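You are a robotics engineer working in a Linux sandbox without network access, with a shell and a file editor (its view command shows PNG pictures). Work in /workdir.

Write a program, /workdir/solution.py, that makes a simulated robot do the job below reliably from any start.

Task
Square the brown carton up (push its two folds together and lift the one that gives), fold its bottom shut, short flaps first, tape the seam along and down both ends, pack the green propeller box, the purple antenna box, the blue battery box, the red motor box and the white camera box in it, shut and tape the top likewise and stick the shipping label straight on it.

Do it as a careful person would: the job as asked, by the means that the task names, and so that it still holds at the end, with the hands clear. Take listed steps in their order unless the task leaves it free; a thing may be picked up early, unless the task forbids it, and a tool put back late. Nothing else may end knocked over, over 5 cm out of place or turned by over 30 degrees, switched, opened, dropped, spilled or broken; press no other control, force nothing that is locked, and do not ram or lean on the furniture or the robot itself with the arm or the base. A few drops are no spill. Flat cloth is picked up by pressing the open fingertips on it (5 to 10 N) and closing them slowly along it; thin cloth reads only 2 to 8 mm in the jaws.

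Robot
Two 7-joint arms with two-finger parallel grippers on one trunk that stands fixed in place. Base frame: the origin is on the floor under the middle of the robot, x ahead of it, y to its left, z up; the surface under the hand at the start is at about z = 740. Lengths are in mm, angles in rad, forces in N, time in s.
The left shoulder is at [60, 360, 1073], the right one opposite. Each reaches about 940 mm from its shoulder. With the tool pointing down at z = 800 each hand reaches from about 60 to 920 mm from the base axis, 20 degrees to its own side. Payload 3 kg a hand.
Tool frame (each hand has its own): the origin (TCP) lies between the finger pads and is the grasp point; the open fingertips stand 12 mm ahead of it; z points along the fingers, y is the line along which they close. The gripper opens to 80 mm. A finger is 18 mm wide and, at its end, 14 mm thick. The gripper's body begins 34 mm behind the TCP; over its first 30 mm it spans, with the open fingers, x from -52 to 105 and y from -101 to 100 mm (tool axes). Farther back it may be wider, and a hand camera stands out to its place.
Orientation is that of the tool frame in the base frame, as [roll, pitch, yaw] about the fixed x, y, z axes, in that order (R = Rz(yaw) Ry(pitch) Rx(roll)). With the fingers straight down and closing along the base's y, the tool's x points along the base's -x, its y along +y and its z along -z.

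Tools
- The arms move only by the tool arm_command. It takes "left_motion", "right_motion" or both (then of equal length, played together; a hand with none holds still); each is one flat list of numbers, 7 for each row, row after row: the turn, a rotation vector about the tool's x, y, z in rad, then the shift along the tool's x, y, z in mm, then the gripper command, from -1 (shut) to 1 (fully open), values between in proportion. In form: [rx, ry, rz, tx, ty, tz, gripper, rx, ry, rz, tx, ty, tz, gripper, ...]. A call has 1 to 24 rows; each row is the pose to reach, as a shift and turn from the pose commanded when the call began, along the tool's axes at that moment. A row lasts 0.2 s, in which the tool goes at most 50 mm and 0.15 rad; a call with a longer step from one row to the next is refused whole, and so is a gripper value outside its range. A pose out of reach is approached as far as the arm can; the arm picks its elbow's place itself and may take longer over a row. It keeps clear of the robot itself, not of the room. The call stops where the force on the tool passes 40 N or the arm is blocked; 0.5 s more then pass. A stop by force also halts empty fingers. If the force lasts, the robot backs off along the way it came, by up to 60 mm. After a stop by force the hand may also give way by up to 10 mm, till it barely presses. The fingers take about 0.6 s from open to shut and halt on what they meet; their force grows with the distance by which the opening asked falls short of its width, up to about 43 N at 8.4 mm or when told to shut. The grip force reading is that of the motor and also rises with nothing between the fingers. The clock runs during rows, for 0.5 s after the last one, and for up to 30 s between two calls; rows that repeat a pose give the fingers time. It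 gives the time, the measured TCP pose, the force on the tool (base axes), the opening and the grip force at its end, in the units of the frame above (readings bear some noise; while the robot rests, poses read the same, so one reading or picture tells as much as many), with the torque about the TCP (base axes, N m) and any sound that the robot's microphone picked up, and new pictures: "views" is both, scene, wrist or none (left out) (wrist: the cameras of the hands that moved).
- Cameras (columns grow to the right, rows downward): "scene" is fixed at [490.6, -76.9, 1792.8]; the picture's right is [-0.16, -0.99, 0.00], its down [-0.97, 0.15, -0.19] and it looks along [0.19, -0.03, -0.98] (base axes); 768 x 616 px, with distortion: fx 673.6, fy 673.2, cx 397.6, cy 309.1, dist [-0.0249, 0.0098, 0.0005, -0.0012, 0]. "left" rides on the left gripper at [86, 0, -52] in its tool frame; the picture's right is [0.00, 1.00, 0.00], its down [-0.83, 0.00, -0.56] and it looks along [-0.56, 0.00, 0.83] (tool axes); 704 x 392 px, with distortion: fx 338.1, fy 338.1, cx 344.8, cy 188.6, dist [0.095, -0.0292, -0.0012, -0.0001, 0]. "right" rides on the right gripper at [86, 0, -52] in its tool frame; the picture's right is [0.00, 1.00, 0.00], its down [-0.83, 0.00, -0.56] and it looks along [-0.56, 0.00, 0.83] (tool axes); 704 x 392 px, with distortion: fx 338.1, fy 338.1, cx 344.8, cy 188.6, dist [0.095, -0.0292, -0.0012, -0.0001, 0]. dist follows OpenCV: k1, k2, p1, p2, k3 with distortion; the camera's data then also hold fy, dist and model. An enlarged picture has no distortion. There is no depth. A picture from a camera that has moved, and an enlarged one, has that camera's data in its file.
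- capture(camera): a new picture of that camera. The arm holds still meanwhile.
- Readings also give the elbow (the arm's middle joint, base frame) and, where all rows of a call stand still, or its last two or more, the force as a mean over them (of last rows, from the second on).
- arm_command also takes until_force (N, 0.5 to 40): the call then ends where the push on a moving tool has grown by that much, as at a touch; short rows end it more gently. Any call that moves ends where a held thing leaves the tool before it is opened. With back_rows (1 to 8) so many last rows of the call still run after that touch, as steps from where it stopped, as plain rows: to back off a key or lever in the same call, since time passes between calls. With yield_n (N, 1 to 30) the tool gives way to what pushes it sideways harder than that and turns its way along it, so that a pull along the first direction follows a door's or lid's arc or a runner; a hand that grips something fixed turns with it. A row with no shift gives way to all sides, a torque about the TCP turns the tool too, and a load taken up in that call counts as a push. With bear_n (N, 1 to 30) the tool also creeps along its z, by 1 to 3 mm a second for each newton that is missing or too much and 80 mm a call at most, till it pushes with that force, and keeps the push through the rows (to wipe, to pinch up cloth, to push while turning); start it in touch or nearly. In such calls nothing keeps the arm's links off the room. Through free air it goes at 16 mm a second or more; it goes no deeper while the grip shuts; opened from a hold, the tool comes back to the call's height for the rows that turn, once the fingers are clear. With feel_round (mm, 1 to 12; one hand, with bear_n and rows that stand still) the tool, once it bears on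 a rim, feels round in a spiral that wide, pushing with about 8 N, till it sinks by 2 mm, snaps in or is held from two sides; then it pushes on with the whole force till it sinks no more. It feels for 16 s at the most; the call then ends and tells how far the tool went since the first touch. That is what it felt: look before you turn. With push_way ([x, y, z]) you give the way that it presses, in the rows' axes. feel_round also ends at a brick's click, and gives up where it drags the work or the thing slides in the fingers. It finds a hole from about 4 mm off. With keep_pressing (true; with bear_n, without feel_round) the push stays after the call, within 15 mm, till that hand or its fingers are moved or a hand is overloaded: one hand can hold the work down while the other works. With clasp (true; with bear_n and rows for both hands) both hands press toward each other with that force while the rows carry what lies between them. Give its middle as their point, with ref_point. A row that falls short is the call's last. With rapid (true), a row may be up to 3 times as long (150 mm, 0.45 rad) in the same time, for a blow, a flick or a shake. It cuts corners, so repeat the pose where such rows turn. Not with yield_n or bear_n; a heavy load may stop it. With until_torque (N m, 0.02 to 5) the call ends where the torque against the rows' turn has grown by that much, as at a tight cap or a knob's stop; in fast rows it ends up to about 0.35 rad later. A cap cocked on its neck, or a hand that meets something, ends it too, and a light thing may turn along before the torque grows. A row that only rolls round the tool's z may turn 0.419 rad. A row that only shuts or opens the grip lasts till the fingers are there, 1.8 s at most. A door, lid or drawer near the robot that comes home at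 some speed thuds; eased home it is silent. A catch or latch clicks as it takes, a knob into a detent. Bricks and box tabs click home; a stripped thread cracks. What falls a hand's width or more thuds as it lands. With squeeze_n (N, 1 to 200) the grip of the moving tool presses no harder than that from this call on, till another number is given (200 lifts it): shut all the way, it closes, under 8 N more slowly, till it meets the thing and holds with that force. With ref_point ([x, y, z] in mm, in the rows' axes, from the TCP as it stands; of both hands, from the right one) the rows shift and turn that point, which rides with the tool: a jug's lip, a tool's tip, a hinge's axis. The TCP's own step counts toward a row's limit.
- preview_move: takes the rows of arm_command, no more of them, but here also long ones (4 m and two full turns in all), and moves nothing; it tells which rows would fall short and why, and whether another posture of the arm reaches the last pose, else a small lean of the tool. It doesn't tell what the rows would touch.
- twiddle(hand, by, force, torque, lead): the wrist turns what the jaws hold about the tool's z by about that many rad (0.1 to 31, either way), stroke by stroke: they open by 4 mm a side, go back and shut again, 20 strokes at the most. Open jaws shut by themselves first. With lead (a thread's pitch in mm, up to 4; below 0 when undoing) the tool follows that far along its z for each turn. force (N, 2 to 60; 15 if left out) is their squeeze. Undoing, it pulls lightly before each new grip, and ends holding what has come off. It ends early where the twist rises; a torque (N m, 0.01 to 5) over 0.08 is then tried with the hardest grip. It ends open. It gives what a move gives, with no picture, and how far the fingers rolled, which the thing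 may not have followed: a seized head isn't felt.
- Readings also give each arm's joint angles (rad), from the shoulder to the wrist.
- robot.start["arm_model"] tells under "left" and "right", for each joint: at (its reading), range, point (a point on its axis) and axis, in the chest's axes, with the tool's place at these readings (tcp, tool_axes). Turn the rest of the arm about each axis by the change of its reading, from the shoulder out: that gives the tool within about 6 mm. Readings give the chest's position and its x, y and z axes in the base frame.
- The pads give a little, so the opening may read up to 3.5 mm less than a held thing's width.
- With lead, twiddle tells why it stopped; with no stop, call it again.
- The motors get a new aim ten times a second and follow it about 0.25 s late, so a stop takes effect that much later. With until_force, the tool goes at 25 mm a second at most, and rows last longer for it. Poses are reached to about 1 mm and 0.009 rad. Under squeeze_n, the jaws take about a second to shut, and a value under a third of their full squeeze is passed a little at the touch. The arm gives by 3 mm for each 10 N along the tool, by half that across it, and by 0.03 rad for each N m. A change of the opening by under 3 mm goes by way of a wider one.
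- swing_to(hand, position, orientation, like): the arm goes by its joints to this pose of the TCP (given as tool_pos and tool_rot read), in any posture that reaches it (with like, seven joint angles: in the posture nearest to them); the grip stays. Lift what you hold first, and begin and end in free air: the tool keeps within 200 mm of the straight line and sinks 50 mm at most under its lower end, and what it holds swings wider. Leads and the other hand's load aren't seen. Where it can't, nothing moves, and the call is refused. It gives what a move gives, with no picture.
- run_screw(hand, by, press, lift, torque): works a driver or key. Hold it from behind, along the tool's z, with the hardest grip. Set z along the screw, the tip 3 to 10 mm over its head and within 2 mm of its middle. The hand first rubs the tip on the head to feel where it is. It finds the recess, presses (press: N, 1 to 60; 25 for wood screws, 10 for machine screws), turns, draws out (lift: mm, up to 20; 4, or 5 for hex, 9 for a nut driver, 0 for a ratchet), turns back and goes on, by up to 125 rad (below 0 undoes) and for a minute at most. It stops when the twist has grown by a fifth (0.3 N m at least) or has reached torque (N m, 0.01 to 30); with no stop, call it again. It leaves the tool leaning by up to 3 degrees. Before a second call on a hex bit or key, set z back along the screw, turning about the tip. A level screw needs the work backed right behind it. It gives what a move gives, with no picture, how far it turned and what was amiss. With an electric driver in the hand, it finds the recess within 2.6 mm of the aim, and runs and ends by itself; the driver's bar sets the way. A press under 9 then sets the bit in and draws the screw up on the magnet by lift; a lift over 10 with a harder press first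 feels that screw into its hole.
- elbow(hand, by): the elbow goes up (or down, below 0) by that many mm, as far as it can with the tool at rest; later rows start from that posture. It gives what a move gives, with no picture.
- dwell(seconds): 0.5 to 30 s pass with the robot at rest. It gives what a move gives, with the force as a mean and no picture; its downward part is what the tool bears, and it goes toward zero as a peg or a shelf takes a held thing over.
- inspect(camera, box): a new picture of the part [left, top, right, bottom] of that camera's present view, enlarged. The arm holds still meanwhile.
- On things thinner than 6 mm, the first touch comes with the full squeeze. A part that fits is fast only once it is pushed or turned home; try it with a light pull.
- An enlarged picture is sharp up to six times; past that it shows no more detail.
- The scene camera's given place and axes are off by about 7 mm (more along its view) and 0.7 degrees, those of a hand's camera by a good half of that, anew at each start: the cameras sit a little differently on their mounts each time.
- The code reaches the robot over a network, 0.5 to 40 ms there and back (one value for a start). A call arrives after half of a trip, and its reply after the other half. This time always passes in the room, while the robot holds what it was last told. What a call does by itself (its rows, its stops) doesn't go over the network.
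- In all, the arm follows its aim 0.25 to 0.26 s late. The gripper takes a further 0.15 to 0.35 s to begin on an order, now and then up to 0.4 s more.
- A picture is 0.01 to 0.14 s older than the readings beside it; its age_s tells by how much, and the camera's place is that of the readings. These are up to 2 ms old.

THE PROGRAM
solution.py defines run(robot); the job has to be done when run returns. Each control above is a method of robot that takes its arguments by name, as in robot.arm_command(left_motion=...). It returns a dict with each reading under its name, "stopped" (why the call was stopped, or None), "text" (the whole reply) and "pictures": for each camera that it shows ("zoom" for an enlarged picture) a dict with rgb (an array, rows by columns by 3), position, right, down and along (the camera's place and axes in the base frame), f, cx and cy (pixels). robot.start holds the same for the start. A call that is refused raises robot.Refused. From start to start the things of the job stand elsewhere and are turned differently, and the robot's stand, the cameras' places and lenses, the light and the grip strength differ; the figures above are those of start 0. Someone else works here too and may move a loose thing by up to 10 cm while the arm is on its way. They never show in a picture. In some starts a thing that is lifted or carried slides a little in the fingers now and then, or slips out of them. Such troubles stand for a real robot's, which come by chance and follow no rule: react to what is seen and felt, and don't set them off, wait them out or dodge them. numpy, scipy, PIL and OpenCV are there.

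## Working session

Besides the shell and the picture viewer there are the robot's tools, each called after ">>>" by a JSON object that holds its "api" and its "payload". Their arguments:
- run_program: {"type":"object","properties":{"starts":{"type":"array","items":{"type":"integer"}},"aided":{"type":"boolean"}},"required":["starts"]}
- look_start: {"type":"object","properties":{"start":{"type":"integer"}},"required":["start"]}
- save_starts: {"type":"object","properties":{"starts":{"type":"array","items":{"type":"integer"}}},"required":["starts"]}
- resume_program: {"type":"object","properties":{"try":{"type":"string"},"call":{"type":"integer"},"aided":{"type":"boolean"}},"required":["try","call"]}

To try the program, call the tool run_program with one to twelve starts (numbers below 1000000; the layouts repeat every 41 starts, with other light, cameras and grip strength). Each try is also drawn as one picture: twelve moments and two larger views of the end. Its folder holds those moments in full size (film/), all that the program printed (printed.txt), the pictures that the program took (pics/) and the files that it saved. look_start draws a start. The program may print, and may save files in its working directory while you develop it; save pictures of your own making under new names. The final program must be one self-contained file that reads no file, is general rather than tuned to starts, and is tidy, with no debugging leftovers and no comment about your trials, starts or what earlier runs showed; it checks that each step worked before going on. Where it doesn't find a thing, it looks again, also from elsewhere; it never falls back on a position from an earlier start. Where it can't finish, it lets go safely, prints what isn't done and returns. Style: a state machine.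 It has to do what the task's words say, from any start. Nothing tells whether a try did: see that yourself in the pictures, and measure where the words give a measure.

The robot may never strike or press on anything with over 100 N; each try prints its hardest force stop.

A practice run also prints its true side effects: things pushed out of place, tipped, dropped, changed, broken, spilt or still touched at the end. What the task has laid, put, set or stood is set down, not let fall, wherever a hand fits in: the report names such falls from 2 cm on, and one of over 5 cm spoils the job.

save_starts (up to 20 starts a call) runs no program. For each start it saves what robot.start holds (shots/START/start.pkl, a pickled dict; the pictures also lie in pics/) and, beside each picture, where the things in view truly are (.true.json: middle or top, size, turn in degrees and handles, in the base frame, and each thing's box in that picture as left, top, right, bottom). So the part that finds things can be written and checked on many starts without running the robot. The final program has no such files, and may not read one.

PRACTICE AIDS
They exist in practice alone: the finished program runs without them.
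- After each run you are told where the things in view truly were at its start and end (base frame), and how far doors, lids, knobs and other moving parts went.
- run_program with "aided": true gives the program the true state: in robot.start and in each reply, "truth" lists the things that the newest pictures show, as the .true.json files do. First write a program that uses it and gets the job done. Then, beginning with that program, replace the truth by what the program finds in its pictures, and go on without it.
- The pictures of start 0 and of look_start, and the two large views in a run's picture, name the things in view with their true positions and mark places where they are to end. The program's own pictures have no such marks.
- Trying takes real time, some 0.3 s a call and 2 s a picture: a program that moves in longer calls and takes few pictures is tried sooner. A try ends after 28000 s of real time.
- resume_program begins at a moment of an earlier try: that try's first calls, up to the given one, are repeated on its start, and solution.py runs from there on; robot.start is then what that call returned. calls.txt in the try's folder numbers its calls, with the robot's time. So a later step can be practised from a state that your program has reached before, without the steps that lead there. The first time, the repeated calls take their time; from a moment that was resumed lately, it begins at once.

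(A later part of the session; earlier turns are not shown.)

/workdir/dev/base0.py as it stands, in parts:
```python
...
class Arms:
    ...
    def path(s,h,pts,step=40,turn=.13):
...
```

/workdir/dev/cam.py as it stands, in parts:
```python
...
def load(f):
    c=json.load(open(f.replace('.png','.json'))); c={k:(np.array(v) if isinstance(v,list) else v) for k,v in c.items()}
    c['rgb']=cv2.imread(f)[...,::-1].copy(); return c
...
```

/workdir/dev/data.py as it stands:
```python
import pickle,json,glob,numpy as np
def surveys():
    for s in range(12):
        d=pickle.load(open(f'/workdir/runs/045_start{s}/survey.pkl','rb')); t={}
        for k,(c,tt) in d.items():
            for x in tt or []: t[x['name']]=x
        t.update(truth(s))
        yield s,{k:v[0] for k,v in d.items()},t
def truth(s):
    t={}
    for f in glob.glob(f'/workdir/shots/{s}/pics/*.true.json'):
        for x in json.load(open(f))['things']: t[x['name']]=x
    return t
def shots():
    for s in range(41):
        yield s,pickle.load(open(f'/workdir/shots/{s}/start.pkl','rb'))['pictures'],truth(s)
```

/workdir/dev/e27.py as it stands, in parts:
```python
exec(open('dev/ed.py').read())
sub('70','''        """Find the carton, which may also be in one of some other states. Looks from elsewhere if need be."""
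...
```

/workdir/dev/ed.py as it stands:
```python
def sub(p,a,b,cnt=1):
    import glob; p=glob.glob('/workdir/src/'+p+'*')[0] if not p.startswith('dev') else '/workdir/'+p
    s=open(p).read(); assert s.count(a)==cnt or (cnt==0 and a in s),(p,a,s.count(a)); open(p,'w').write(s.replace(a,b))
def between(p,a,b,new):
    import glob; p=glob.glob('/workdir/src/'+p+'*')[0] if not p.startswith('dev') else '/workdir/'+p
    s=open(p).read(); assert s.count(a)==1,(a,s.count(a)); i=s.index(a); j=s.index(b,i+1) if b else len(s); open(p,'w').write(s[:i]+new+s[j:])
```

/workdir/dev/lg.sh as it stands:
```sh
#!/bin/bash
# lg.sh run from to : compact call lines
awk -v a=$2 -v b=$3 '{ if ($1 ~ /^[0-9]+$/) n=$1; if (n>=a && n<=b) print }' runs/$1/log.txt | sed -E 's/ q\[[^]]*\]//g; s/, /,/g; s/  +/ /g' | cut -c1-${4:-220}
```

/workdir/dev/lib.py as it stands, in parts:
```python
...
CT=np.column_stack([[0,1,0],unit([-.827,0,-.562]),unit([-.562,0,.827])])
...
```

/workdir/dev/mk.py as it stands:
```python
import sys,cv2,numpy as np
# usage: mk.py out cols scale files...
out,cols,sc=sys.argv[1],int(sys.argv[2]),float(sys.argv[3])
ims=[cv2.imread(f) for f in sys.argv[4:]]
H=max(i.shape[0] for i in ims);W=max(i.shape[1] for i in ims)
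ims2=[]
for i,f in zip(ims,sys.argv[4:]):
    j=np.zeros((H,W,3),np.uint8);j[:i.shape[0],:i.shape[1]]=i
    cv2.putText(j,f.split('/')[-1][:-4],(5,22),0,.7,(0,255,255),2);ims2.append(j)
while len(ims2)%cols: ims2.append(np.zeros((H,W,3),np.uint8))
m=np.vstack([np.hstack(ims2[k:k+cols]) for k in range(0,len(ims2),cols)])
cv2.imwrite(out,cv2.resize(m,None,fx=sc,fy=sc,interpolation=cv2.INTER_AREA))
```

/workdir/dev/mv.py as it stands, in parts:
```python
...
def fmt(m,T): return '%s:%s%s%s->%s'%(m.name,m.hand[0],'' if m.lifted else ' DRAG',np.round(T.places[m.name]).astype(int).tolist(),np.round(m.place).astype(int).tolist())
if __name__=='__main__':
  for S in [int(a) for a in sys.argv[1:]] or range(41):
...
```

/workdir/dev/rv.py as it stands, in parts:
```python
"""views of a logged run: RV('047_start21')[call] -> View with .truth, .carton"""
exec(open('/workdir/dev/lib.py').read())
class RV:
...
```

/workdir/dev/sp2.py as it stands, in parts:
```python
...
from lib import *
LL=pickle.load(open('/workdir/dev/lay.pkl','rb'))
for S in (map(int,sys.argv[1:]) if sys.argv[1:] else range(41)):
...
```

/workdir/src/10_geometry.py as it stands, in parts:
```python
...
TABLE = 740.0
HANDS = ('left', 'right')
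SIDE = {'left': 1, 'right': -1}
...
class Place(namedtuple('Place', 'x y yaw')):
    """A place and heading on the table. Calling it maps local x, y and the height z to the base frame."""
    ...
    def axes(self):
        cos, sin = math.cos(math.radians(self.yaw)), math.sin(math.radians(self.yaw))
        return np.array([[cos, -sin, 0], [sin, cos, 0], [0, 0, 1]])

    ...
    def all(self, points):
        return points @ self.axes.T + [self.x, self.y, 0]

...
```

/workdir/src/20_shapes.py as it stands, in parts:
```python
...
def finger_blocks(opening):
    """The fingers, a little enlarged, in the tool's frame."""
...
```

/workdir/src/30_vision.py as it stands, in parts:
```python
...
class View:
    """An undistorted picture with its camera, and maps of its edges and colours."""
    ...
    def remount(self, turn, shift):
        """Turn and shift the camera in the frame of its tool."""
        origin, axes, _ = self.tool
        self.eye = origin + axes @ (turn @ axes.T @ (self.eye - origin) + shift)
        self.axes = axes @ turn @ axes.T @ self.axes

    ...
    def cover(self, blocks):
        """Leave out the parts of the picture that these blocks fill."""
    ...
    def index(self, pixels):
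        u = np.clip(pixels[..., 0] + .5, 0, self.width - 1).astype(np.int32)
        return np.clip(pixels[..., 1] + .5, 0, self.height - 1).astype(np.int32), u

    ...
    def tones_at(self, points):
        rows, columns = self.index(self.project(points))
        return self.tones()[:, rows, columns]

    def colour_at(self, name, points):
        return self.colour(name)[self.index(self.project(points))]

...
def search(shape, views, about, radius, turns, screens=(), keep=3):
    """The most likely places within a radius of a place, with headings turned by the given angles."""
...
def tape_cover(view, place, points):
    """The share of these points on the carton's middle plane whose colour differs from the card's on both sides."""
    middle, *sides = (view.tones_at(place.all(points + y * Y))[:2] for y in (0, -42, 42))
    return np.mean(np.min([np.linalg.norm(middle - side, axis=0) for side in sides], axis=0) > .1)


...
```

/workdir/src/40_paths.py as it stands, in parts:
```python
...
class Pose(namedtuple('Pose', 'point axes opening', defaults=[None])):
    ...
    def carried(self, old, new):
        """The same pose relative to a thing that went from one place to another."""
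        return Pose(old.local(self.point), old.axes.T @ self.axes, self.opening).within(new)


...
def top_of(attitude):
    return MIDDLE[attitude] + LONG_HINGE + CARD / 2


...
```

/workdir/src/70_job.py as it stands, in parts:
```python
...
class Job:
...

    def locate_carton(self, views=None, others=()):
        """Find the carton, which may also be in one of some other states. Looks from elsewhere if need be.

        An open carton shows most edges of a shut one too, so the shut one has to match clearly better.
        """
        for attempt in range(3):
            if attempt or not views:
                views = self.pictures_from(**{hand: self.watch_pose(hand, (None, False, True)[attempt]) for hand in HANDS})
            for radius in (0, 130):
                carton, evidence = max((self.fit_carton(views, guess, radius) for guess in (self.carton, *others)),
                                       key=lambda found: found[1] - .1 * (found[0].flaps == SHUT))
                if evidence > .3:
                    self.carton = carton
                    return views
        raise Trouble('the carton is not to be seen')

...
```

```bash
cd /workdir && dev/lg.sh 071_start35 132 173 200 | grep -v fold_longs:; echo ----; dev/lg.sh 071_start15 423 440 220; ls runs/071_start33/ runs/071_start33/film | head -40
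```

```text
STATE take_gun call 132 t 244
133 t245 take_gun:1929>reach_for:1621>travel:1543>travel:1253>rise:1226 | (l F[0.0,0.0,14.0]) | R [652.5,-297.2,1108.1] F[-0.3,0.6,0.6] o6.2
134 t251 take_gun:1929>reach_for:1621>travel:1543>travel:1258 | (l F[-3.0,3.0,6.0]) | R [542.4,-438.5,901.3] F[0.1,-0.6,1.0] o59.9 TEXT the right forearm leant on something,up to 14 N STOP stopped in 
TROUBLE take_gun Trouble('stopped in row 20 (right hand): the arm was blocked (forearm on the other arm); the commanded pose is now the measured one')
135 t252 let_go:1727>withdraw:1713 | (l F[0.0,0.0,7.0]) | R [534.5,-437.5,935.4] F[0.1,-1.2,0.6] o59.9 TEXT the right forearm leant on something,up to 8 N
136 t253 let_go:1727>withdraw:1713 | L [424.3,-207.2,957.8] F[-1.0,0.1,2.1] o79.9 TEXT left hand OOR: row 1 (row 1: the arm would meet the other arm; short by 11.0 mm and 0.0 rad)
137 t254 let_go:1727>unload:1720>grip:1215 | R [534.6,-437.4,935.5] F[-0.1,-0.1,0.1] o59.9
138 t255 let_go:1727>unload:1720>grip:1215 | L [424.6,-207.0,957.7] F[-1.8,-0.8,2.4] o79.9
139 t256 let_go:1727>travel:1253>rise:1226 | L [423.7,-207.8,1109.9] F[0.0,-0.3,0.0] o79.8 | R [535.4,-436.9,1108.4] F[0.7,-0.2,-0.3] o59.9
140 t260 let_go:1727>travel:1258 | L [501.0,482.0,1108.3] F[0.1,0.3,-0.5] o79.8 | R [499.0,-580.6,1110.0] F[-0.3,0.7,0.5] o80.1
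STATE fold_longs call 140 t 260
 fit inverted [503.4,-169.3,26.1] [90.0,90.0,90.0,90.0] skew 2.2 ev 0.41 rad 0 cpu 0.5
 fit inverted [503.2,-170.8,26.1] [87.0,14.0,53.0,53.0] skew 4.5 ev 0.55 rad 0 cpu 1.3
 FIT inv [503.2,-170.8,26.1] [87,14,52,53] sk4 ev 0.56 cpu 2 true y-155 t90 mid[502.5,-170.5] bbf=53.3 bw=92.6 fbf=53 lbf=92.8 lw=87.4 rbf=93.8 rw=87.4
 fit inverted [499.1,-167.9,25.8] [101.0,1.0,51.0,47.0] skew 3.2 ev 0.56 rad 0 cpu 0.9
STATE take_gun call 159 t 297
160 t298 take_gun:1929>reach_for:1621>travel:1543>travel:1253>rise:1226 | (l F[1.0,-0.0,10.0]) | R [653.5,-293.8,1109.5] F[-0.1,-0.1,-0.6] o5.5
161 t303 take_gun:1929>reach_for:1621>travel:1543>travel:1258 | (l F[-1.0,4.0,11.0]) | R [540.2,-440.9,899.5] F[-0.5,0.4,-0.7] o60.3 TEXT the right forearm leant on something,up to 6 N
162 t303 capture take_gun:1929>reach_for:1622>find:1611>look:739>capture:732 right
 sure [580.0,-421.5,-0.4] e0.71 c0.80 s0.81
 sure [580.0,-421.5,-0.4] e0.71 c0.80 s0.81
 sure [580.0,-421.5,-0.4] e0.71 c0.80 s0.81
 sure [580.0,-421.5,-0.4] e0.71 c0.80 s0.81
 rec gun True [580.0,-421.5,-0.4] err [-0.0,-0.5,-0.4] cpu 0.2 true ([580.0,-421.0,769.0],0.0,0)
163 t305 take_gun:1932>pick_up:1634 | (l F[1.0,0.0,12.0]) | R [529.2,-435.6,801.1] F[-0.2,0.0,-0.2] o60.3 TEXT the right forearm leant on something,up to 12 N
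164 t306 take_gun:1932>pick_up:1635 | (l F[-0.0,-0.0,12.0]) | R [531.0,-439.2,792.3] F[-0.7,-0.1,-0.3] o60.3
165 t307 take_gun:1932>pick_up:1636 | (l F[2.0,2.0,13.0]) | R [538.9,-439.5,770.9] F[-1.0,0.5,0.0] o60.3
166 t309 take_gun:1932>pick_up:1638>grip:1215 | (l F[0.0,1.0,12.0]) | R [539.1,-439.5,770.9] F[0.2,0.3,1.4] o21.7
167 t312 take_gun:1933 | (l F[1.0,-0.0,9.0]) | R [531.3,-471.3,1062.9] F[-0.1,-0.3,-0.2] o0.2 TEXT heard: thud STOP stopped in row 13 (right hand): the held thing left the tool; the commanded pose is 
TROUBLE take_gun Trouble('stopped in row 13 (right hand): the held thing left the tool; the commanded pose is now the measured one')
168 t313 let_go:1727>withdraw:1713 | (l F[2.0,0.0,9.0]) | R [523.4,-470.0,1095.3] F[-0.4,0.5,-0.5] o0.2
169 t314 let_go:1727>withdraw:1713 | L [424.2,-205.0,964.7] F[-0.6,0.0,-0.7] o80.1
170 t315 let_go:1727>unload:1720>grip:1215 | R [524.5,-470.0,1095.4] F[0.0,-0.6,-0.7] o11.9
171 t316 let_go:1727>unload:1720>grip:1215 | L [424.1,-205.3,965.5] F[0.3,-0.4,0.0] o80.1
172 t318 let_go:1727>travel:1253>rise:1226 | L [425.4,-205.2,1110.4] F[0.5,-0.1,0.8] o80.1
173 t322 let_go:1727>travel:1258 | L [500.3,481.2,1113.4] F[-0.4,-0.8,0.1] o80.1 | R [500.0,-580.1,1110.7] F[-0.1,-0.3,-0.3] o79.9
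STATE fold_longs call 173 t 322
----
423 t804 fold_longs:1920 | L [476.4,-217.2,858.2] F[-2.2,1.5,13.2] o79.3
STATE take_gun call 423 t 804
424 t805 take_gun:1929>reach_for:1621>travel:1543>travel:1253>rise:1226 | (l F[-1.0,1.0,13.0]) | R [704.2,-300.1,1039.4] F[0.3,-0.7,0.2] o5.6
425 t809 take_gun:1929>reach_for:1621>travel:1543>travel:1258 | (l F[-3.0,1.0,13.0]) | R [640.9,-580.0,899.1] F[0.2,-1.0,-0.9] o60.2
426 t810 elbow take_gun:1929>reach_for:1621>travel:1543>travel:1268 | (l F[-2.0,1.0,15.0]) | R [641.0,-579.7,899.5] F[-0.9,0.0,-1.3] o60.2 TEXT right hand OOR: row 1
427 t810 capture take_gun:1929>reach_for:1622>find:1611>look:739>capture:732 right
 sure [677.1,-555.7,8.4] e0.70 c0.79 s0.80
 sure [677.1,-555.7,8.4] e0.70 c0.79 s0.80
 sure [677.1,-555.7,8.4] e0.70 c0.79 s0.80
 sure [677.1,-555.7,8.4] e0.70 c0.79 s0.80
 rec gun True [677.1,-555.7,8.4] err [-0.9,0.3,0.4] cpu 0.2 true ([678.0,-556.0,769.0],8.0,0)
428 t812 take_gun:1932>pick_up:1634 | (l F[-2.0,2.0,14.0]) | R [628.3,-581.0,801.6] F[-0.3,-1.0,0.3] o60.2
429 t813 take_gun:1932>pick_up:1635 | (l F[-3.0,1.0,14.0]) | R [632.6,-579.4,792.8] F[0.3,-0.8,0.2] o60.2
430 t814 take_gun:1932>pick_up:1636 | (l F[-2.0,2.0,14.0]) | R [640.3,-577.9,769.6] F[-0.7,-1.5,3.5] o60.2
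431 t816 take_gun:1932>pick_up:1638>grip:1215 | (l F[-2.0,2.0,14.0]) | R [640.5,-577.9,769.4] F[1.8,-0.7,2.8] o21.8
432 t820 take_gun:1933 | (l F[-1.0,2.0,14.0]) | R [500.9,-579.2,1109.3] F[0.0,0.5,0.4] o0.3 TEXT heard: thud
STATE tape call 432 t 820
433 t821 tape:1963 | (l F[0.0,1.0,7.0]) | R [501.7,-578.2,1109.1] F[0.8,0.2,-1.4] o0.3 TEXT heard: thud STOP stopped in row 1 (right hand): the held thing left the tool; the commanded pose is now the measured one
TROUBLE tape Trouble('stopped in row 1 (right hand): the held thing left the tool; the commanded pose is now the measured one')
434 t822 let_go:1727>withdraw:1713 | (l F[1.0,2.0,7.0]) | R [492.2,-581.1,1143.3] F[0.4,0.2,-0.4] o0.3
435 t822 let_go:1727>withdraw:1713 | L [473.5,-219.0,893.1] F[0.0,-0.2,1.6] o79.9
436 t824 let_go:1727>unload:1720>grip:1215 | R [492.4,-581.0,1143.2] F[-0.5,0.5,-0.5] o11.8
437 t825 let_go:1727>unload:1720>grip:1215 | L [473.5,-219.0,893.0] F[0.6,-1.2,2.3] o79.9
438 t827 let_go:1727>travel:1253>rise:1226 | L [473.6,-219.4,1110.4] F[-0.6,-0.5,0.9] o79.9
439 t831 swing_to let_go:1727>travel:1256>swing:1281 | L [500.2,479.7,1160.8] F[0.2,-0.1,-0.2] o79.9
440 t834 let_go:1727>travel:1258 | L [499.6,480.5,1109.4] F[0.6,0.3,0.2] o79.9 | R [501.1,-579.7,1109.7] F[-0.3,-0.2,0.4] o79.9
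STATE fold_longs call 440 t 834
runs/071_start33/:
calls.txt
film
film.png
log.txt
pics
printed.txt
solution.py
states.jsonl
truth.jsonl

runs/071_start33/film:
00_0s.png
01_37s.png
02_59s.png
03_90s.png
04_116s.png
05_145s.png
06_202s.png
07_258s.png
08_326s.png
09_409s.png
10_512s.png
11_628s.png
```

```bash
cd /workdir && cat dev/pic.py; python dev/pic.py /tmp/a.png 2 1 071_start33:226 071_start33:227; ls runs/071_start33/pics | head -5; tail -30 runs/071_start33/printed.txt
```

```text
"""pic.py out cols scale run:call ..."""
import sys,json,glob,os,subprocess
fs=[]
for a in sys.argv[4:]:
    if ':' in a: run,cs=a.split(':')
    else: cs=a
    d='/workdir/runs/'+run; calls=[json.loads(l)[0] for l in open(d+'/truth.jsonl')]
    files=sorted((f for f in glob.glob(d+'/pics/*.png') if not os.path.basename(f).startswith('000')),key=lambda f:int(os.path.basename(f).split('_')[0]))
    files=files[len(files)-len(calls):]
    fs.append(files[calls.index(int(cs))])
subprocess.run(['python','/workdir/dev/mk.py',*sys.argv[1:4],*fs])
000_left.json
000_left.png
000_right.json
000_right.png
000_scene.json
clear: stopped in row 3 (left hand): the held thing left the tool; the commanded pose is now the measured one
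tape: stopped in row 3 (right hand): the held thing left the tool; the commanded pose is now the measured one
take_gun: the gun thing is not to be seen
while letting go: the left hand fell 88 mm short
fold_longs: the left hand fell 88 mm short
while letting go: the left hand fell 54 mm short
dev stop: fold_longs the left hand fell 54 mm short call 345
end t 628 calls 345
```

View /tmp/a.png

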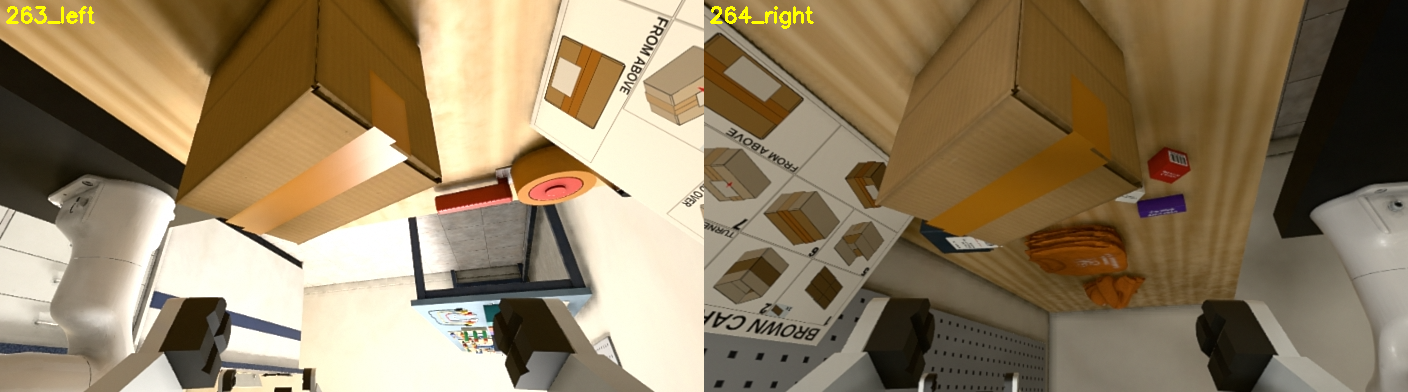

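```bash
cd /workdir && cat dev/lib.py | head -70; grep -h "tape_cover" runs/0[67]*/log.txt | awk '{print $2}' | sort | uniq -c
```

```text
import sys,glob,time,pickle,json
sys.path.insert(0,'/workdir/dev')
for _f in sorted(glob.glob('/workdir/src/[1-9]*.py')): exec(compile(open(_f).read(),_f,'exec'))
from data import *
np.set_printoptions(precision=2,suppress=True,linewidth=200)
CT=np.column_stack([[0,1,0],unit([-.827,0,-.562]),unit([-.562,0,.827])])
def draw(view,lines,im=None,col=(0,255,255),sc=2):
    if im is None: im=cv2.resize(view.rgb[...,::-1],None,fx=sc,fy=sc,interpolation=cv2.INTER_CUBIC)
    for p in view.project(np.asarray(lines).reshape(-1,3)):
        if np.abs(p).max()<5000: cv2.circle(im,tuple(((p+.5)*sc*8-4).astype(int)),8,col,-1,cv2.LINE_AA,3)
    return im
def drawfit(view,shape,place,im=None,col=(0,255,255),sc=2):
    w,s=visible_edges(view,shape,place)
    return draw(view,place()+points_on(shape.lines,w,s)@place.axes.T,im,col,sc)
import os
def calib(s):
    f=f'/workdir/dev/cal/{s}.pkl'
    if not os.path.exists(f):
        os.makedirs('/workdir/dev/cal',exist_ok=True); d=pickle.load(open(f'/workdir/shots/{s}/start.pkl','rb')); out={}
        for h in HANDS:
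            o=np.array(d[h+'_tool_pos']); R=Rotation.from_euler('xyz',d[h+'_tool_rot']).as_matrix()
            out[h]=calibrate(View(d['pictures'][h]),o,R,d[h+'_opening'])
        pickle.dump(out,open(f,'wb'))
    return pickle.load(open(f,'rb'))
def mkview(pic,s,h,op=80,cal=True):
    v=View(pic); R=v.axes@CT.T; o=v.eye-R@[86.42,-.08,-51.85]
    if cal:
        c=calib(s)[h]; v.eye=v.eye+R@c[0]; v.axes=rot(v.axes[:,2],c[1])@v.axes
    v.cover([b.carried(o,R) for b in finger_blocks(op)]); return v
def woodof(views):
    P=np.array([(x,y,TABLE) for x in range(420,800,10) for y in range(-650,300,10)],float); T=[]
    for v in views:
        i=v.index(v.project(P)); T.append(v.tones()[:,i[0],i[1]][:,v.valid[i]])
    w=np.median(np.hstack(T),axis=1)
    for v in views: v.wood=w
    return w
def sviews(s,P,cal=True):
    V={k:mkview(P[k],s,k.strip('2'),cal=cal) for k in('left','left2','right','right2')}
    for h in HANDS: woodof([V[h],V[h+'2']])
    return V
def tplace(t,name):
    for k,v in t.items():
        if k.startswith(name): return Place(*v['centre'][:2],v['yaw']+(0 if 'gun' in k else 90))
def err(f,tp,per=360):
    if f is None: return 'NONE'
    return '%5.1f %5.1f %5.1f e%.2f c%.2f s%.2f'%(*(f.place.xy-tp.xy),wrap(f.place.yaw-tp.yaw,per),f.edges,f.colour,f.seen)
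def tflat(t):
    if 'brown carton' in t: return Place(*t['brown carton']['centre'][:2],t['brown carton']['yaw']+90).moved(0,-75)
    v=t['brown carton inside']; return Place(*v['top'][:2],v['yaw']+90).moved(45,-75)
      3 0.00
      2 0.27
      3 0.36
      1 0.55
      1 0.73
      1 0.80
      4 0.85
     12 0.90
      1 0.91
      4 0.95
     68 1.00
```

```bash
cd /workdir && cat > dev/tc.py <<'EOF'
import re,os
exec(open('/workdir/dev/lib.py').read())
from PIL import Image
def run_view(run,call):
    d='/workdir/runs/'+run; rec=[json.loads(l) for l in open(d+'/truth.jsonl')]; calls=[r[0] for r in rec]
    files=sorted((f for f in glob.glob(d+'/pics/*.png') if not os.path.basename(f).startswith('000')),key=lambda f:int(os.path.basename(f).split('_')[0]))
    files=files[len(files)-len(calls):]; k=calls.index(call); f=files[k]
    pic=json.load(open(f[:-4]+'.json')); pic['rgb']=np.array(Image.open(f).convert('RGB'))
    if 'fx' in pic and 'f' not in pic: pic['f']=pic['fx']
    v=View(pic); h=rec[k][1]; st=rec[k][3]
    R=v.axes@CT.T; o=v.eye-R@[86.42,-.08,-51.85]; v.tool=(o,R,st['open'][h])
    v.remount(np.array(st['mounts'][h][0]),np.array(st['mounts'][h][1])); v.wood=np.array(st['wood'].get(h,[0,0,0]))
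    v.cover([b.carried(o,R) for b in finger_blocks(st['open'][h])]); return v,rec[k]
def tape_cases():
    for lg in sorted(glob.glob('/workdir/runs/0[5-9]*/log.txt')):
        run=lg.split('/')[-2]; L=open(lg).read().split('\n')
        for i,l in enumerate(L):
            if 'tape_cover' in l and 'tape_cover' not in L[i-1]:
                fit=[x for x in L[:i] if x.startswith('   FIT')][-1]; caps=[int(x.split()[0]) for x in L[:i] if 'capture check_tape' in x and 'locate_carton' not in x][-2:]
                m=re.match(r'\s+FIT (\w+) \[(.*?)\]',fit)
                yield run,caps,{'inv':'inverted','upr':'upright'}[m[1]],Place(*map(float,m[2].split(','))),[float(x.split()[1]) for x in L[i:i+4]]
if __name__=='__main__':
    for run,caps,att,place,cov in tape_cases():
        out=[]
        try:
            for h,c in zip(HANDS,caps):
                v,_=run_view(run,c); top=top_of(att)
                seam = np.array([(x * SIDE[h], 0, top) for x in range(0, 96, 5)], float)
                end = np.array([(108.6 * SIDE[h], 0, top - down) for down in range(15, 46, 3)], float)
                for P in (seam,end):
                    mid,*sides=(v.tones_at(place.all(P+y*Y)) for y in (0,-42,42))
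                    out.append(np.median(mid-(sides[0]+sides[1])/2,axis=1))
        except Exception as e: print(run,repr(e)); continue
        print(run,att[:3],cov,*out)
EOF
export OMP_NUM_THREADS=1; python dev/tc.py
```

```text
052_start10 inv [0.9, 0.0, 1.0, 0.82] [-0.    0.22  0.27] [ 0.01 -0.01  0.  ] [ 0.2  -1.24 -0.13] [ 0.17 -1.45 -0.06]
053_start0 inv [0.9, 0.73, 1.0, 1.0] [0.01 0.17 0.21] [ 0.06 -0.24  0.21] [ 0.18 -1.07 -0.12] [ 0.18 -1.39 -0.06]
053_start0 upr [0.85, 1.0, 1.0, 1.0] [0.08 0.03 0.08] [ 0.1  -0.65  0.1 ] [ 0.18 -1.02 -0.11] [ 0.16 -1.39 -0.02]
053_start10 inv [0.95, 1.0, 1.0, 1.0] [-0.01  0.23  0.28] [ 0.09 -0.41  0.17] [ 0.19 -1.13 -0.11] [ 0.18 -1.46 -0.04]
053_start10 upr [0.9, 1.0, 1.0, 1.0] [-0.05  0.28  0.38] [ 0.11 -0.75  0.08] [ 0.19 -1.12 -0.08] [ 0.16 -1.37  0.02]
053_start3 inv [0.9, 1.0, 1.0, 1.0] [ 0.12 -0.14 -0.  ] [ 0.09 -0.41  0.14] [ 0.2  -1.09 -0.15] [ 0.17 -1.38 -0.03]
054_start13 inv [0.95, 1.0, 1.0, 1.0] [ 0.16 -0.37 -0.06] [ 0.1  -0.5   0.14] [ 0.21 -1.   -0.18] [ 0.2  -1.24 -0.11]
054_start13 upr [0.85, 1.0, 1.0, 1.0] [ 0.16 -0.28 -0.08] [ 0.12 -0.86  0.04] [ 0.21 -0.98 -0.17] [ 0.19 -1.21 -0.07]
054_start21 inv [0.85, 1.0, 1.0, 1.0] [ 0.16 -0.49 -0.04] [ 0.09 -0.36  0.13] [ 0.2  -1.31 -0.12] [ 0.17 -1.46 -0.03]
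054_start25 inv [0.85, 1.0, 1.0, 1.0] [0.04 0.15 0.16] [ 0.08 -0.34  0.14] [ 0.19 -1.12 -0.12] [ 0.17 -1.46 -0.06]
054_start3 inv [0.9, 1.0, 1.0, 1.0] [ 0.13 -0.16 -0.02] [ 0.08 -0.42  0.16] [ 0.2  -1.1  -0.15] [ 0.17 -1.32 -0.04]
054_start3 upr [0.9, 1.0, 1.0, 1.0] [ 0.13 -0.16 -0.03] [ 0.11 -0.8   0.05] [ 0.2  -1.12 -0.13] [ 0.16 -1.33 -0.02]
054_start32 inv [0.25, 0.0, 0.2, 0.0] [-0.05  0.2   0.37] [-0.    0.04  0.02] [ 0.   -0.03  0.02] [-0. -0.  0.]
054_start32 inv [0.2, 0.0, 0.25, 1.0] [-0.08  0.23  0.46] [ 0.   -0.    0.01] [ 0.   -0.03  0.01] [ 0.19 -1.32 -0.12]
054_start36 inv [0.9, 1.0, 1.0, 1.0] [ 0.14 -0.26 -0.04] [ 0.09 -0.5   0.16] [ 0.21 -1.17 -0.15] [ 0.17 -1.42 -0.05]
057_start32 inv [1.0, 0.0, 1.0, 1.0] [ 0.18 -0.53 -0.09] [ 0.   -0.05 -0.01] [ 0.21 -0.97 -0.17] [ 0.2  -1.09 -0.13]
057_start32 inv [0.85, 0.0, 1.0, 1.0] [ 0.17 -0.49 -0.09] [ 0.   -0.01  0.  ] [ 0.21 -0.98 -0.18] [ 0.2  -1.09 -0.13]
062_start32 inv [1.0, 0.27, 1.0, 0.91] [ 0.17 -0.58 -0.09] [ 0.02 -0.07  0.01] [ 0.21 -1.02 -0.17] [ 0.19 -1.19 -0.13]
063_start32 inv [1.0, 0.0, 1.0, 0.36]
064_start32 inv [1.0, 0.36, 1.0, 1.0] [ 0.17 -0.57 -0.08] [ 0.02 -0.04  0.02] [ 0.21 -1.02 -0.17] [ 0.2  -1.15 -0.12]
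064_start32 inv [0.95, 0.27, 1.0, 1.0] [ 0.17 -0.54 -0.08] [ 0.01 -0.04  0.02] [ 0.21 -1.07 -0.17] [ 0.19 -1.18 -0.12]
066_start32 inv [1.0, 1.0, 1.0, 1.0] [ 0.17 -0.55 -0.08] [ 0.1  -0.58  0.15] [ 0.21 -1.04 -0.17] [ 0.2  -1.2  -0.12]
069_start15 inv [0.95, 1.0, 1.0, 1.0] [ 0.16 -0.42 -0.06] [ 0.11 -0.74  0.1 ] [ 0.2  -1.08 -0.14] [ 0.18 -1.13 -0.07]
069_start20 inv [0.9, 1.0, 1.0, 1.0] [ 0.16 -0.38 -0.07] [ 0.09 -0.55  0.15] [ 0.2  -1.05 -0.15] [ 0.17 -1.1  -0.08]
069_start20 upr [0.9, 1.0, 1.0, 1.0] [ 0.16 -0.37 -0.08] [ 0.11 -0.69  0.07] [ 0.2  -1.09 -0.14] [ 0.16 -1.23 -0.04]
069_start28 inv [0.85, 1.0, 1.0, 1.0] [0.03 0.18 0.2 ] [ 0.07 -0.24  0.22] [ 0.18 -1.12 -0.09] [ 0.16 -1.41 -0.02]
069_start33 inv [0.8, 0.0, 1.0, 1.0] [0.06 0.06 0.11] [ 0.07 -0.    0.19] [ 0.19 -1.3  -0.13] [ 0.16 -1.27 -0.02]
069_start33 inv [0.85, 0.73, 1.0, 1.0] [0.03 0.12 0.17] [0.05 0.12 0.22] [ 0.19 -1.26 -0.13] [ 0.16 -1.36 -0.02]
069_start36 inv [0.9, 1.0, 1.0, 1.0] [ 0.16 -0.44 -0.05] [ 0.09 -0.32  0.16] [ 0.21 -1.22 -0.15] [ 0.17 -1.4  -0.03]
069_start39 inv [0.9, 1.0, 1.0, 1.0] [ 0.14 -0.2  -0.03] [ 0.09 -0.43  0.14] [ 0.2  -1.02 -0.16] [ 0.18 -1.21 -0.06]
069_start7 inv [0.9, 1.0, 1.0, 1.0] [0.07 0.04 0.09] [ 0.08 -0.42  0.18] [ 0.2  -1.13 -0.13] [ 0.17 -1.34 -0.05]
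071_start15 inv [0.95, 1.0, 1.0, 1.0] [ 0.15 -0.33 -0.05] [ 0.1  -0.58  0.09] [ 0.2  -1.1  -0.14] [ 0.19 -1.33 -0.08]
071_start28 inv [0.9, 0.55, 1.0, 1.0] [0.01 0.22 0.24] [ 0.05 -0.16  0.23] [ 0.18 -1.16 -0.1 ] [ 0.16 -1.42 -0.02]
071_start28 upr [0.9, 1.0, 1.0, 1.0] [-0.03  0.28  0.34] [ 0.08 -0.42  0.13] [ 0.18 -1.08 -0.09] [ 0.15 -1.3  -0.01]
071_start3 inv [0.9, 1.0, 1.0, 1.0] [ 0.15 -0.27 -0.04] [ 0.09 -0.29  0.13] [ 0.2  -1.12 -0.15] [ 0.17 -1.35 -0.05]
071_start3 upr [0.9, 1.0, 1.0, 0.36] [0.07 0.05 0.07] [ 0.11 -0.7   0.05] [ 0.2  -1.11 -0.13] [ 0.01 -0.05  0.01]
071_start3 upr [0.9, 1.0, 1.0, 1.0] [0.06 0.1  0.11] [ 0.11 -0.72  0.06] [ 0.2  -1.08 -0.12] [ 0.16 -1.35 -0.02]
071_start33 inv [0.85, 0.0, 1.0, 1.0] [0.08 0.02 0.08] [0.06 0.01 0.19] [ 0.19 -1.27 -0.13] [ 0.16 -1.3  -0.02]
071_start36 inv [0.95, 1.0, 1.0, 1.0] [ 0.12 -0.07  0.02] [ 0.09 -0.22  0.15] [ 0.2  -1.14 -0.14] [ 0.17 -1.39 -0.05]
071_start36 upr [0.85, 1.0, 1.0, 1.0] [0.06 0.06 0.09] [ 0.1  -0.7   0.05] [ 0.2  -1.09 -0.13] [ 0.16 -1.41 -0.04]
071_start7 inv [0.9, 1.0, 1.0, 1.0] [ 0.14 -0.25 -0.04] [ 0.09 -0.63  0.16] [ 0.2  -1.19 -0.14] [ 0.17 -1.25 -0.06]
071_start7 upr [0.9, 1.0, 1.0, 1.0] [ 0.1  -0.    0.04] [ 0.11 -0.72  0.05] [ 0.19 -1.1  -0.12] [ 0.16 -1.38 -0.01]
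```

```bash
cd /workdir && python - <<'EOF'
import re
exec(open('dev/ed.py').read())
sub('30','''    """The share of these points on the carton's middle plane whose colour differs from the card's on both sides."""
    middle, *sides = (view.tones_at(place.all(points + y * Y))[:2] for y in (0, -42, 42))''','''    """The share of these points on the carton's middle plane beside which the colour differs from the bare card's."""
    middle, *sides = (view.tones_at(place.all(points + y * Y)) for y in (8, -42, 42))''')
EOF
cat > /tmp/t.py <<'EOF'
__name__='x'
exec(open('/workdir/dev/tc.py').read())
for run,caps,att,place,cov in tape_cases():
    out=[]
    try:
        for h,c in zip(HANDS,caps):
            v,_=run_view(run,c); top=top_of(att)
            seam = np.array([(x * SIDE[h], 0, top) for x in range(0, 96, 5)], float)
            end = np.array([(108.6 * SIDE[h], 0, top - down) for down in range(15, 46, 3)], float)
            out+=[tape_cover(v,place,P) for P in (seam,end)]
    except Exception as e: continue
    if min(out+cov)<.85: print(run,att[:3],cov,np.round(out,2))
EOF
export OMP_NUM_THREADS=1; python /tmp/t.py; python dev/mk.py /tmp/a.png 2 1 runs/071_start33/film/11_628s.png runs/071_start35/film/11_*.png; grep -n "tape_cover" -B8 runs/071_start3/log.txt | grep "capture check"
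```

```text
052_start10 inv [0.9, 0.0, 1.0, 0.82] [1.   0.   1.   0.82]
053_start0 inv [0.9, 0.73, 1.0, 1.0] [1. 1. 1. 1.]
054_start32 inv [0.25, 0.0, 0.2, 0.0] [0.2 0.  0.3 0. ]
054_start32 inv [0.2, 0.0, 0.25, 1.0] [0.2 0.  0.3 1. ]
057_start32 inv [1.0, 0.0, 1.0, 1.0] [1. 0. 1. 1.]
057_start32 inv [0.85, 0.0, 1.0, 1.0] [1. 0. 1. 1.]
062_start32 inv [1.0, 0.27, 1.0, 0.91] [1.   0.36 1.   0.91]
063_start32 inv [1.0, 0.0, 1.0, 0.36] []
064_start32 inv [1.0, 0.36, 1.0, 1.0] [1.   0.36 1.   1.  ]
064_start32 inv [0.95, 0.27, 1.0, 1.0] [1.   0.27 1.   1.  ]
069_start33 inv [0.8, 0.0, 1.0, 1.0] [0.95 1.   1.   1.  ]
069_start33 inv [0.85, 0.73, 1.0, 1.0] [1. 1. 1. 1.]
071_start28 inv [0.9, 0.55, 1.0, 1.0] [1. 1. 1. 1.]
071_start3 upr [0.9, 1.0, 1.0, 0.36] [0.95 1.   1.   0.36]
071_start33 inv [0.85, 0.0, 1.0, 1.0] [1. 1. 1. 1.]
344-217 t419 capture check_tape:2002>pictures_from:1547>look:739>capture:732 left
345-218 t419 capture check_tape:2002>pictures_from:1547>look:739>capture:732 right
650-439 t849 capture check_tape:2002>pictures_from:1547>look:739>capture:732 left
651-440 t849 capture check_tape:2002>pictures_from:1547>look:739>capture:732 right
739-508 t985 capture check_tape:2002>pictures_from:1547>look:739>capture:732 left
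740-509 t985 capture check_tape:2002>pictures_from:1547>look:739>capture:732 right
```

View /tmp/a.png

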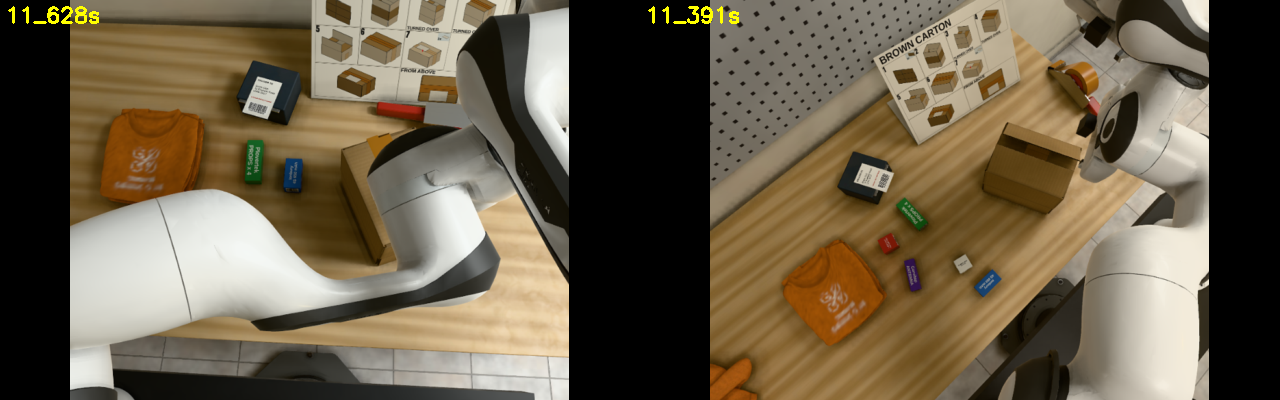

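```bash
cd /workdir && export OMP_NUM_THREADS=1; python dev/pic.py /tmp/a.png 2 1 071_start3:440 071_start3:509; dev/lg.sh 071_start3 408 432 200 | grep -v "^ " | cut -d' ' -f1-3,4- | sed 's/TEXT heard://' | cut -c1-150; cat > /tmp/t.py <<'EOF'
__name__='x'
exec(open('/workdir/dev/tc.py').read())
import itertools
L=pickle.load(open('/workdir/dev/lay.pkl','rb'))
print(type(L), L[0] if 0 in L else '')
for d in sorted(glob.glob('/workdir/runs/07*_start*')):
    run=d.split('/')[-1]; rec=[json.loads(l) for l in open(d+'/truth.jsonl')]
    log=open(d+'/log.txt').read()
    c=[int(l.split()[0]) for l in log.split('\n') if 'capture survey' in l and 'look' in l and l.endswith('right')][0]
    v,r=run_view(run,c); v.wood=np.array(rec[-1][3]['wood']['right'])
    ys=np.arange(-1100,-500,4); P=np.array([[(x,y,TABLE) for x in range(420,700,20)] for y in ys],float)
    w=v.colour_at('wood',P).mean(1); e=ys[np.argmax(np.correlate(w,np.repeat([-1,1],10),'valid'))+10]
    print(run,e,re.search('PLAN.*',log)[0][:130], re.search(r'rec gun True \[.*?\]',log,re.I)[0])
EOF
python /tmp/t.py
```

```text
408 t781 tape:1975>roll:1950 | R [638.4,-153.3,1039.3] F[0.3,0.1,-0.9] o22.1
409 t782 tape:1975>roll:1950 | R [638.3,-152.8,1039.1] F[1.4,-0.8,5.8] o22.1
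410 t784 tape:1975>roll:1950 | R [614.4,-164.3,1039.1] F[0.7,0.0,4.5] o22.1  rip
411 t786 tape:1975>roll:1950 | R [589.3,-176.8,1039.1] F[1.4,0.0,5.1] o22.1  rip
412 t787 tape:1975>roll:1950 | R [564.6,-189.9,1038.9] F[0.8,-0.2,3.0] o22.1  rip
413 t792 tape:1978 | L [498.6,-151.2,875.8] F[-0.4,-0.8,0.1] o50.0 | (r F[1.0,0.0,4.0])
414 t792 tape:1980 | L [498.6,-153.1,867.9] F[0.2,0.9,-0.6] o50.0 | (r F[0.0,-0.0,5.0])
415 t794 tape:1981 | L [499.4,-153.2,857.4] F[-3.0,2.7,18.7] o50.0
416 t797 tape:1984>roll:1950 | (l F[-2.0,2.0,18.0]) | R [487.2,-228.7,1041.3] F[0.6,0.7,8.5] o22.1  rip,rip
417 t800 tape:1984>roll:1950 | (l F[-3.0,3.0,18.0]) | R [425.0,-260.0,1033.4] F[-0.4,-1.3,-1.8] o22.1  rip
418 t801 tape:1984>roll:1950 | (l F[-3.0,2.0,18.0]) | R [424.8,-259.9,1032.9] F[-0.8,-0.2,3.0] o22.1
419 t803 tape:1984>roll:1950 | (l F[-1.0,2.0,17.0]) | R [369.3,-287.4,1015.9] F[-0.3,-0.8,2.9] o22.1  rip
420 t806 tape:1984>roll:1950 | (l F[-3.0,2.0,18.0]) | R [322.4,-310.5,997.0] F[-0.1,-0.9,0.8] o22.1  rip
421 t810 tape:1985 | (l F[-3.0,2.0,18.0]) | R [264.8,-339.2,939.2] F[-0.2,0.4,-5.1] o22.1
422 t812 tape:1987>roll:1950 | (l F[-3.0,2.0,19.0]) | R [273.7,-335.4,937.8] F[-0.3,-0.8,-3.7] o22.1  rip
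423 t813 tape:1987>roll:1950 | (l F[-1.0,3.0,18.0]) | R [274.7,-335.2,938.9] F[-4.9,-2.6,-1.4] o22.1
424 t814 tape:1987>roll:1950 | (l F[3.0,5.0,16.0]) | R [272.1,-336.1,923.6] F[-18.8,-10.5,13.2] o22.7
425 t816 tape:1987>roll:1950 | (l F[4.0,5.0,18.0]) | R [276.6,-333.1,898.4] F[-0.7,-0.6,-3.9] o22.9
426 t821 tape:1988 | (l F[3.0,3.0,17.0]) | R [354.6,-294.7,970.9] F[0.4,-0.7,-4.8] o22.4
427 t823 tape:1989 | (l F[5.0,3.0,18.0]) | R [329.9,-306.8,969.7] F[-0.1,-0.2,-4.1] o22.4
428 t825 tape:1990 | (l F[-0.0,3.0,18.0]) | R [595.0,-421.6,1086.1] F[-0.6,1.5,-4.2] o21.9  snap
429 t826 tape:1991 | L [454.3,-65.7,957.0] F[0.1,0.2,0.2] o50.1 | (r F[-0.0,-1.0,-4.0])
STATE put_gun call 429 t 826
430 t831 put_gun:1996>set_down:1645>travel:1543>travel:1258 | R [536.6,-506.8,803.9] F[-1.0,0.3,-4.2] o21.9
431 t833 elbow put_gun:1996>set_down:1645>travel:1543>travel:1268 | R [536.8,-506.8,804.5] F[0.3,0.5,-3.9] o21.9 TEXT right hand OOR: row 1
432 t834 put_gun:1996>set_down:1646 | R [540.5,-508.7,790.6] F[0.2,0.2,-4.0] o21.9
<class 'dict'> {'dx': np.float64(98.44999999999993), 'dy': np.float64(1.3125), 'edge': np.float64(338.44999999999993), 'board': (np.float64(921.0999999999999), np.float64(-297.76750000000004), np.float64(0.949472917645364)), 'gun': (np.float64(688.06), np.float64(-536.7025), np.float64(10.21764955204645)), 'feeder': (879.0, 70.0, -8.0), 'shirts': (np.float64(733.4499999999999), np.float64(354.3125), 0), 'flat': (np.float64(603.8253893505756), np.float64(-221.10080652050414), -38.0), 'green': (511.0, 104.0, -13.0), 'purple': (674.0, 130.0, -6.0), 'blue': (669.0, 35.0, 186.0), 'red': (537.0, 28.0, -18.0), 'white': (785.0, 22.0, -87.0)}Traceback (most recent call last):
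  File "/tmp/t.py", line 7, in <module>
    run=d.split('/')[-1]; rec=[json.loads(l) for l in open(d+'/truth.jsonl')]
                                                      ~~~~^^^^^^^^^^^^^^^^^^
FileNotFoundError: [Errno 2] No such file or directory: '/workdir/runs/070_start25/truth.jsonl'
```

View /tmp/a.png

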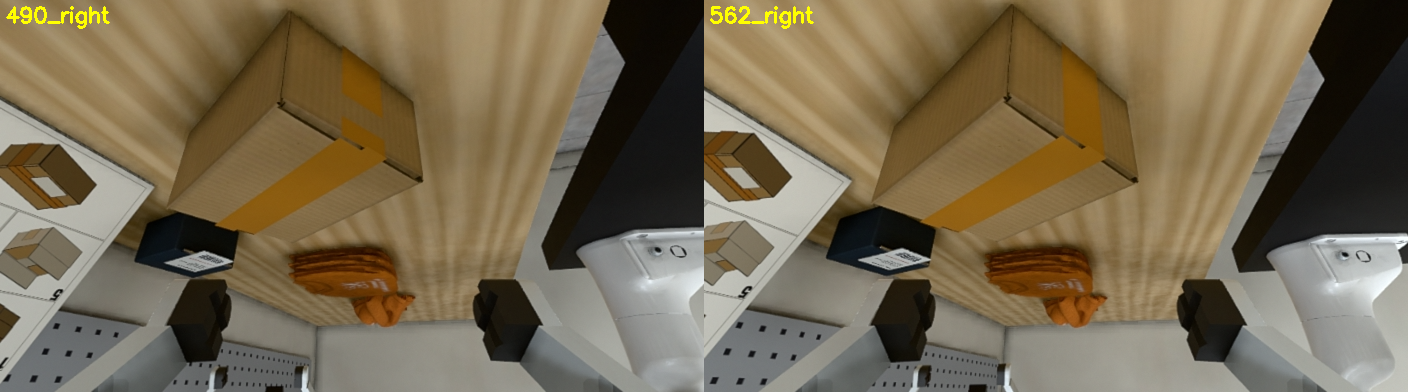

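```bash
cd /workdir && export OMP_NUM_THREADS=1; cat > /tmp/t.py <<'EOF'
__name__='x'
exec(open('/workdir/dev/tc.py').read())
L=pickle.load(open('/workdir/dev/lay.pkl','rb'))
for d in sorted(glob.glob('/workdir/runs/071_start*')):
    run=d.split('/')[-1]; rec=[json.loads(l) for l in open(d+'/truth.jsonl')]
    log=open(d+'/log.txt').read()
    c=[int(l.split()[0]) for l in log.split('\n') if 'capture survey' in l and 'look' in l and l.endswith('right')][0]
    v,r=run_view(run,c); v.wood=np.array(rec[-1][3]['wood']['right'])
    ys=np.arange(-1100,-500,4); P=np.array([[(x,y,TABLE) for x in range(420,700,20)] for y in ys],float)
    w=v.colour_at('wood',P).mean(1); e=ys[np.argmax(np.correlate(w,np.repeat([-1,1],10),'valid'))+10]
    l=L[int(run.split('start')[1])%41]
    print(run,e,'dy %.0f'%l['dy'],round(e-l['dy']),re.search('PLAN.*',log)[0][:130], np.round(l['gun']))
print(np.round([(l['gun'][0]-l['dx'],l['gun'][1]-l['dy'],l['gun'][2],l['board'][0]-l['dx'],l['board'][1]-l['dy'],l['board'][2]) for l in L.values()]).T.astype(int).min(1), np.round([(l['gun'][0]-l['dx'],l['gun'][1]-l['dy'],l['gun'][2],l['board'][0]-l['dx'],l['board'][1]-l['dy'],l['board'][2]) for l in L.values()]).T.astype(int).max(1))
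EOF
python /tmp/t.py; cat dev/pl.py; cat dev/sp2.py | head -30
```

```text
071_start15 -716 dy -49 -667 PLAN edge 288.0 spot [550.0, -170.0, 26.0] sq [480.0, -215.0, 0.0] {'board': [869.0, -289.0, -2.0], 'shirts': [683.0, 295.0, 3.0]} [ 685. -538.   14.]
071_start28 -612 dy 45 -657 PLAN edge 288.0 spot [538.0, -95.0, 30.0] sq [480.0, -140.0, 0.0] {'board': [869.0, -182.0, -1.0], 'shirts': [688.0, 413.0, -1.0]} [ 740. -500.    7.]
071_start3 -712 dy -50 -662 PLAN edge 240.0 spot [526.0, -200.0, 23.0] sq [460.0, -155.0, 0.0] {'board': [809.0, -343.0, 4.0], 'shirts': [638.0, 297.0, 4.0]} [ 581. -496.   -2.]
071_start33 -660 dy 0 -660 PLAN edge 240.0 spot [526.0, -200.0, 23.0] sq [480.0, -245.0, 0.0] {'board': [797.0, -207.0, -5.0], 'shirts': [637.0, 346.0, 5.0]} [ 687. -532.   24.]
071_start35 -568 dy 101 -669 PLAN edge 244.0 spot [502.0, -170.0, 26.0] sq [460.0, -155.0, -16.0] {'board': [793.0, -217.0, -7.0], 'shirts': [638.0, 461.0, -1. [ 580. -412.   -7.]
071_start36 -652 dy -100 -552 PLAN edge 240.0 spot [526.0, -230.0, 26.0] sq [480.0, -275.0, 0.0] {'board': [815.0, -346.0, 3.0], 'shirts': [636.0, 246.0, 4.0]} [ 632. -657.    9.]
071_start39 -712 dy -55 -657 PLAN edge 292.0 spot [550.0, -155.0, 26.0] sq [480.0, -185.0, 0.0] {'board': [864.0, -353.0, 2.0], 'shirts': [684.0, 296.0, 4.0]} [ 628. -542.   -6.]
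071_start7 -664 dy 1 -665 PLAN edge 336.0 spot [550.0, -155.0, 26.0] sq [480.0, -200.0, 0.0] {'board': [902.0, -256.0, 4.0], 'shirts': [738.0, 348.0, 2.0]} [ 827. -562.    6.]
[ 549 -622  -16  776 -323   -8] [ 732 -437   31  835 -185    5]
import sys; sys.path.insert(0,'/workdir/dev')
from mv import *
ims=[]
COL={'green':(0,160,0),'purple':(160,0,160),'blue':(255,0,0),'red':(0,0,255),'white':(150,150,150)}
for S in [int(a) for a in sys.argv[1:]]:
    T,sq,flat=setup(S); im=np.full((400,480,3),255,np.uint8); sc=.62
    P=lambda p:(np.column_stack([(420-p[:,1])*sc,(1000-p[:,0])*sc])).astype(np.int32)
    for n in T.places:
        for b in T.hull(n): cv2.polylines(im,[cv2.convexHull(P(b.corners()))],True,COL.get(n,(0,0,0)),2 if n in COL else 1)
    for b in placed(carton_shape('upright',SPREAD).blocks,T.spot): cv2.polylines(im,[cv2.convexHull(P(b.corners()))],True,(0,100,160),1)
    cv2.putText(im,str(S),(5,20),0,.7,(0,0,0),2); ims.append(im)
while len(ims)%4: ims.append(ims[0]*0)
cv2.imwrite('/tmp/pl.png',np.vstack([np.hstack(ims[i:i+4]) for i in range(0,len(ims),4)]))
import sys; sys.path.insert(0,'/workdir/dev')
from lib import *
LL=pickle.load(open('/workdir/dev/lay.pkl','rb'))
for S in (map(int,sys.argv[1:]) if sys.argv[1:] else range(41)):
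    L=LL[S]; self=Table(); self.edge=L['edge']
    for k in (*self.shapes,*BOXES): self.places[k]=Place(*L[k])
    hands, gun = self.work_balls()
    pinch = label_pinch_pose().within(self.places['feeder'])
    pinch = balls_along([pinch, pinch.back(50)])
    shut = [Block.spanning((-109, 109), (-79, 79), (TABLE, top_of('upright')))]
    filling = [Pose(np.array([x, -26, TABLE + 72]), downward(180 * (x < 0))) for x in (-35, 35)]
    filling += short_flap_path('left', 'upright')[:2]
    fixtures, but_gun = self.fixtures(), self.fixtures(['gun'])
    def rooms(spot):
        reach = [reach_left('right', p.within(spot)) for p in TAPING_POSES + WORK_POSES['right'][-3:]]
        reach += [reach_left('left', p.within(spot)) for p in filling]
        rooms = [min(reach) - 5, 515 - max(reach), spot.x - 130 - self.edge]
        if min(rooms) > -40:
            rooms += [clearance(balls_within(hands, spot), fixtures), clearance(balls_within(gun, spot), but_gun),clearance(pinch, placed(shut, spot))]
        else: rooms+=[-99]
        return np.array(rooms)
    out=[]
    for yaw in (5,15,20,30):
        best=max((Place(x,y,yaw) for x in range(490,650,12) for y in range(-290,0,15)),key=lambda s:-np.log(np.exp(-rooms(s)/8).sum()))
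        out.append('%s %s'%(tuple(best),np.round(rooms(best)).astype(int).tolist()))
    print(S,' | '.join(out).replace(', ',','),flush=True)
```

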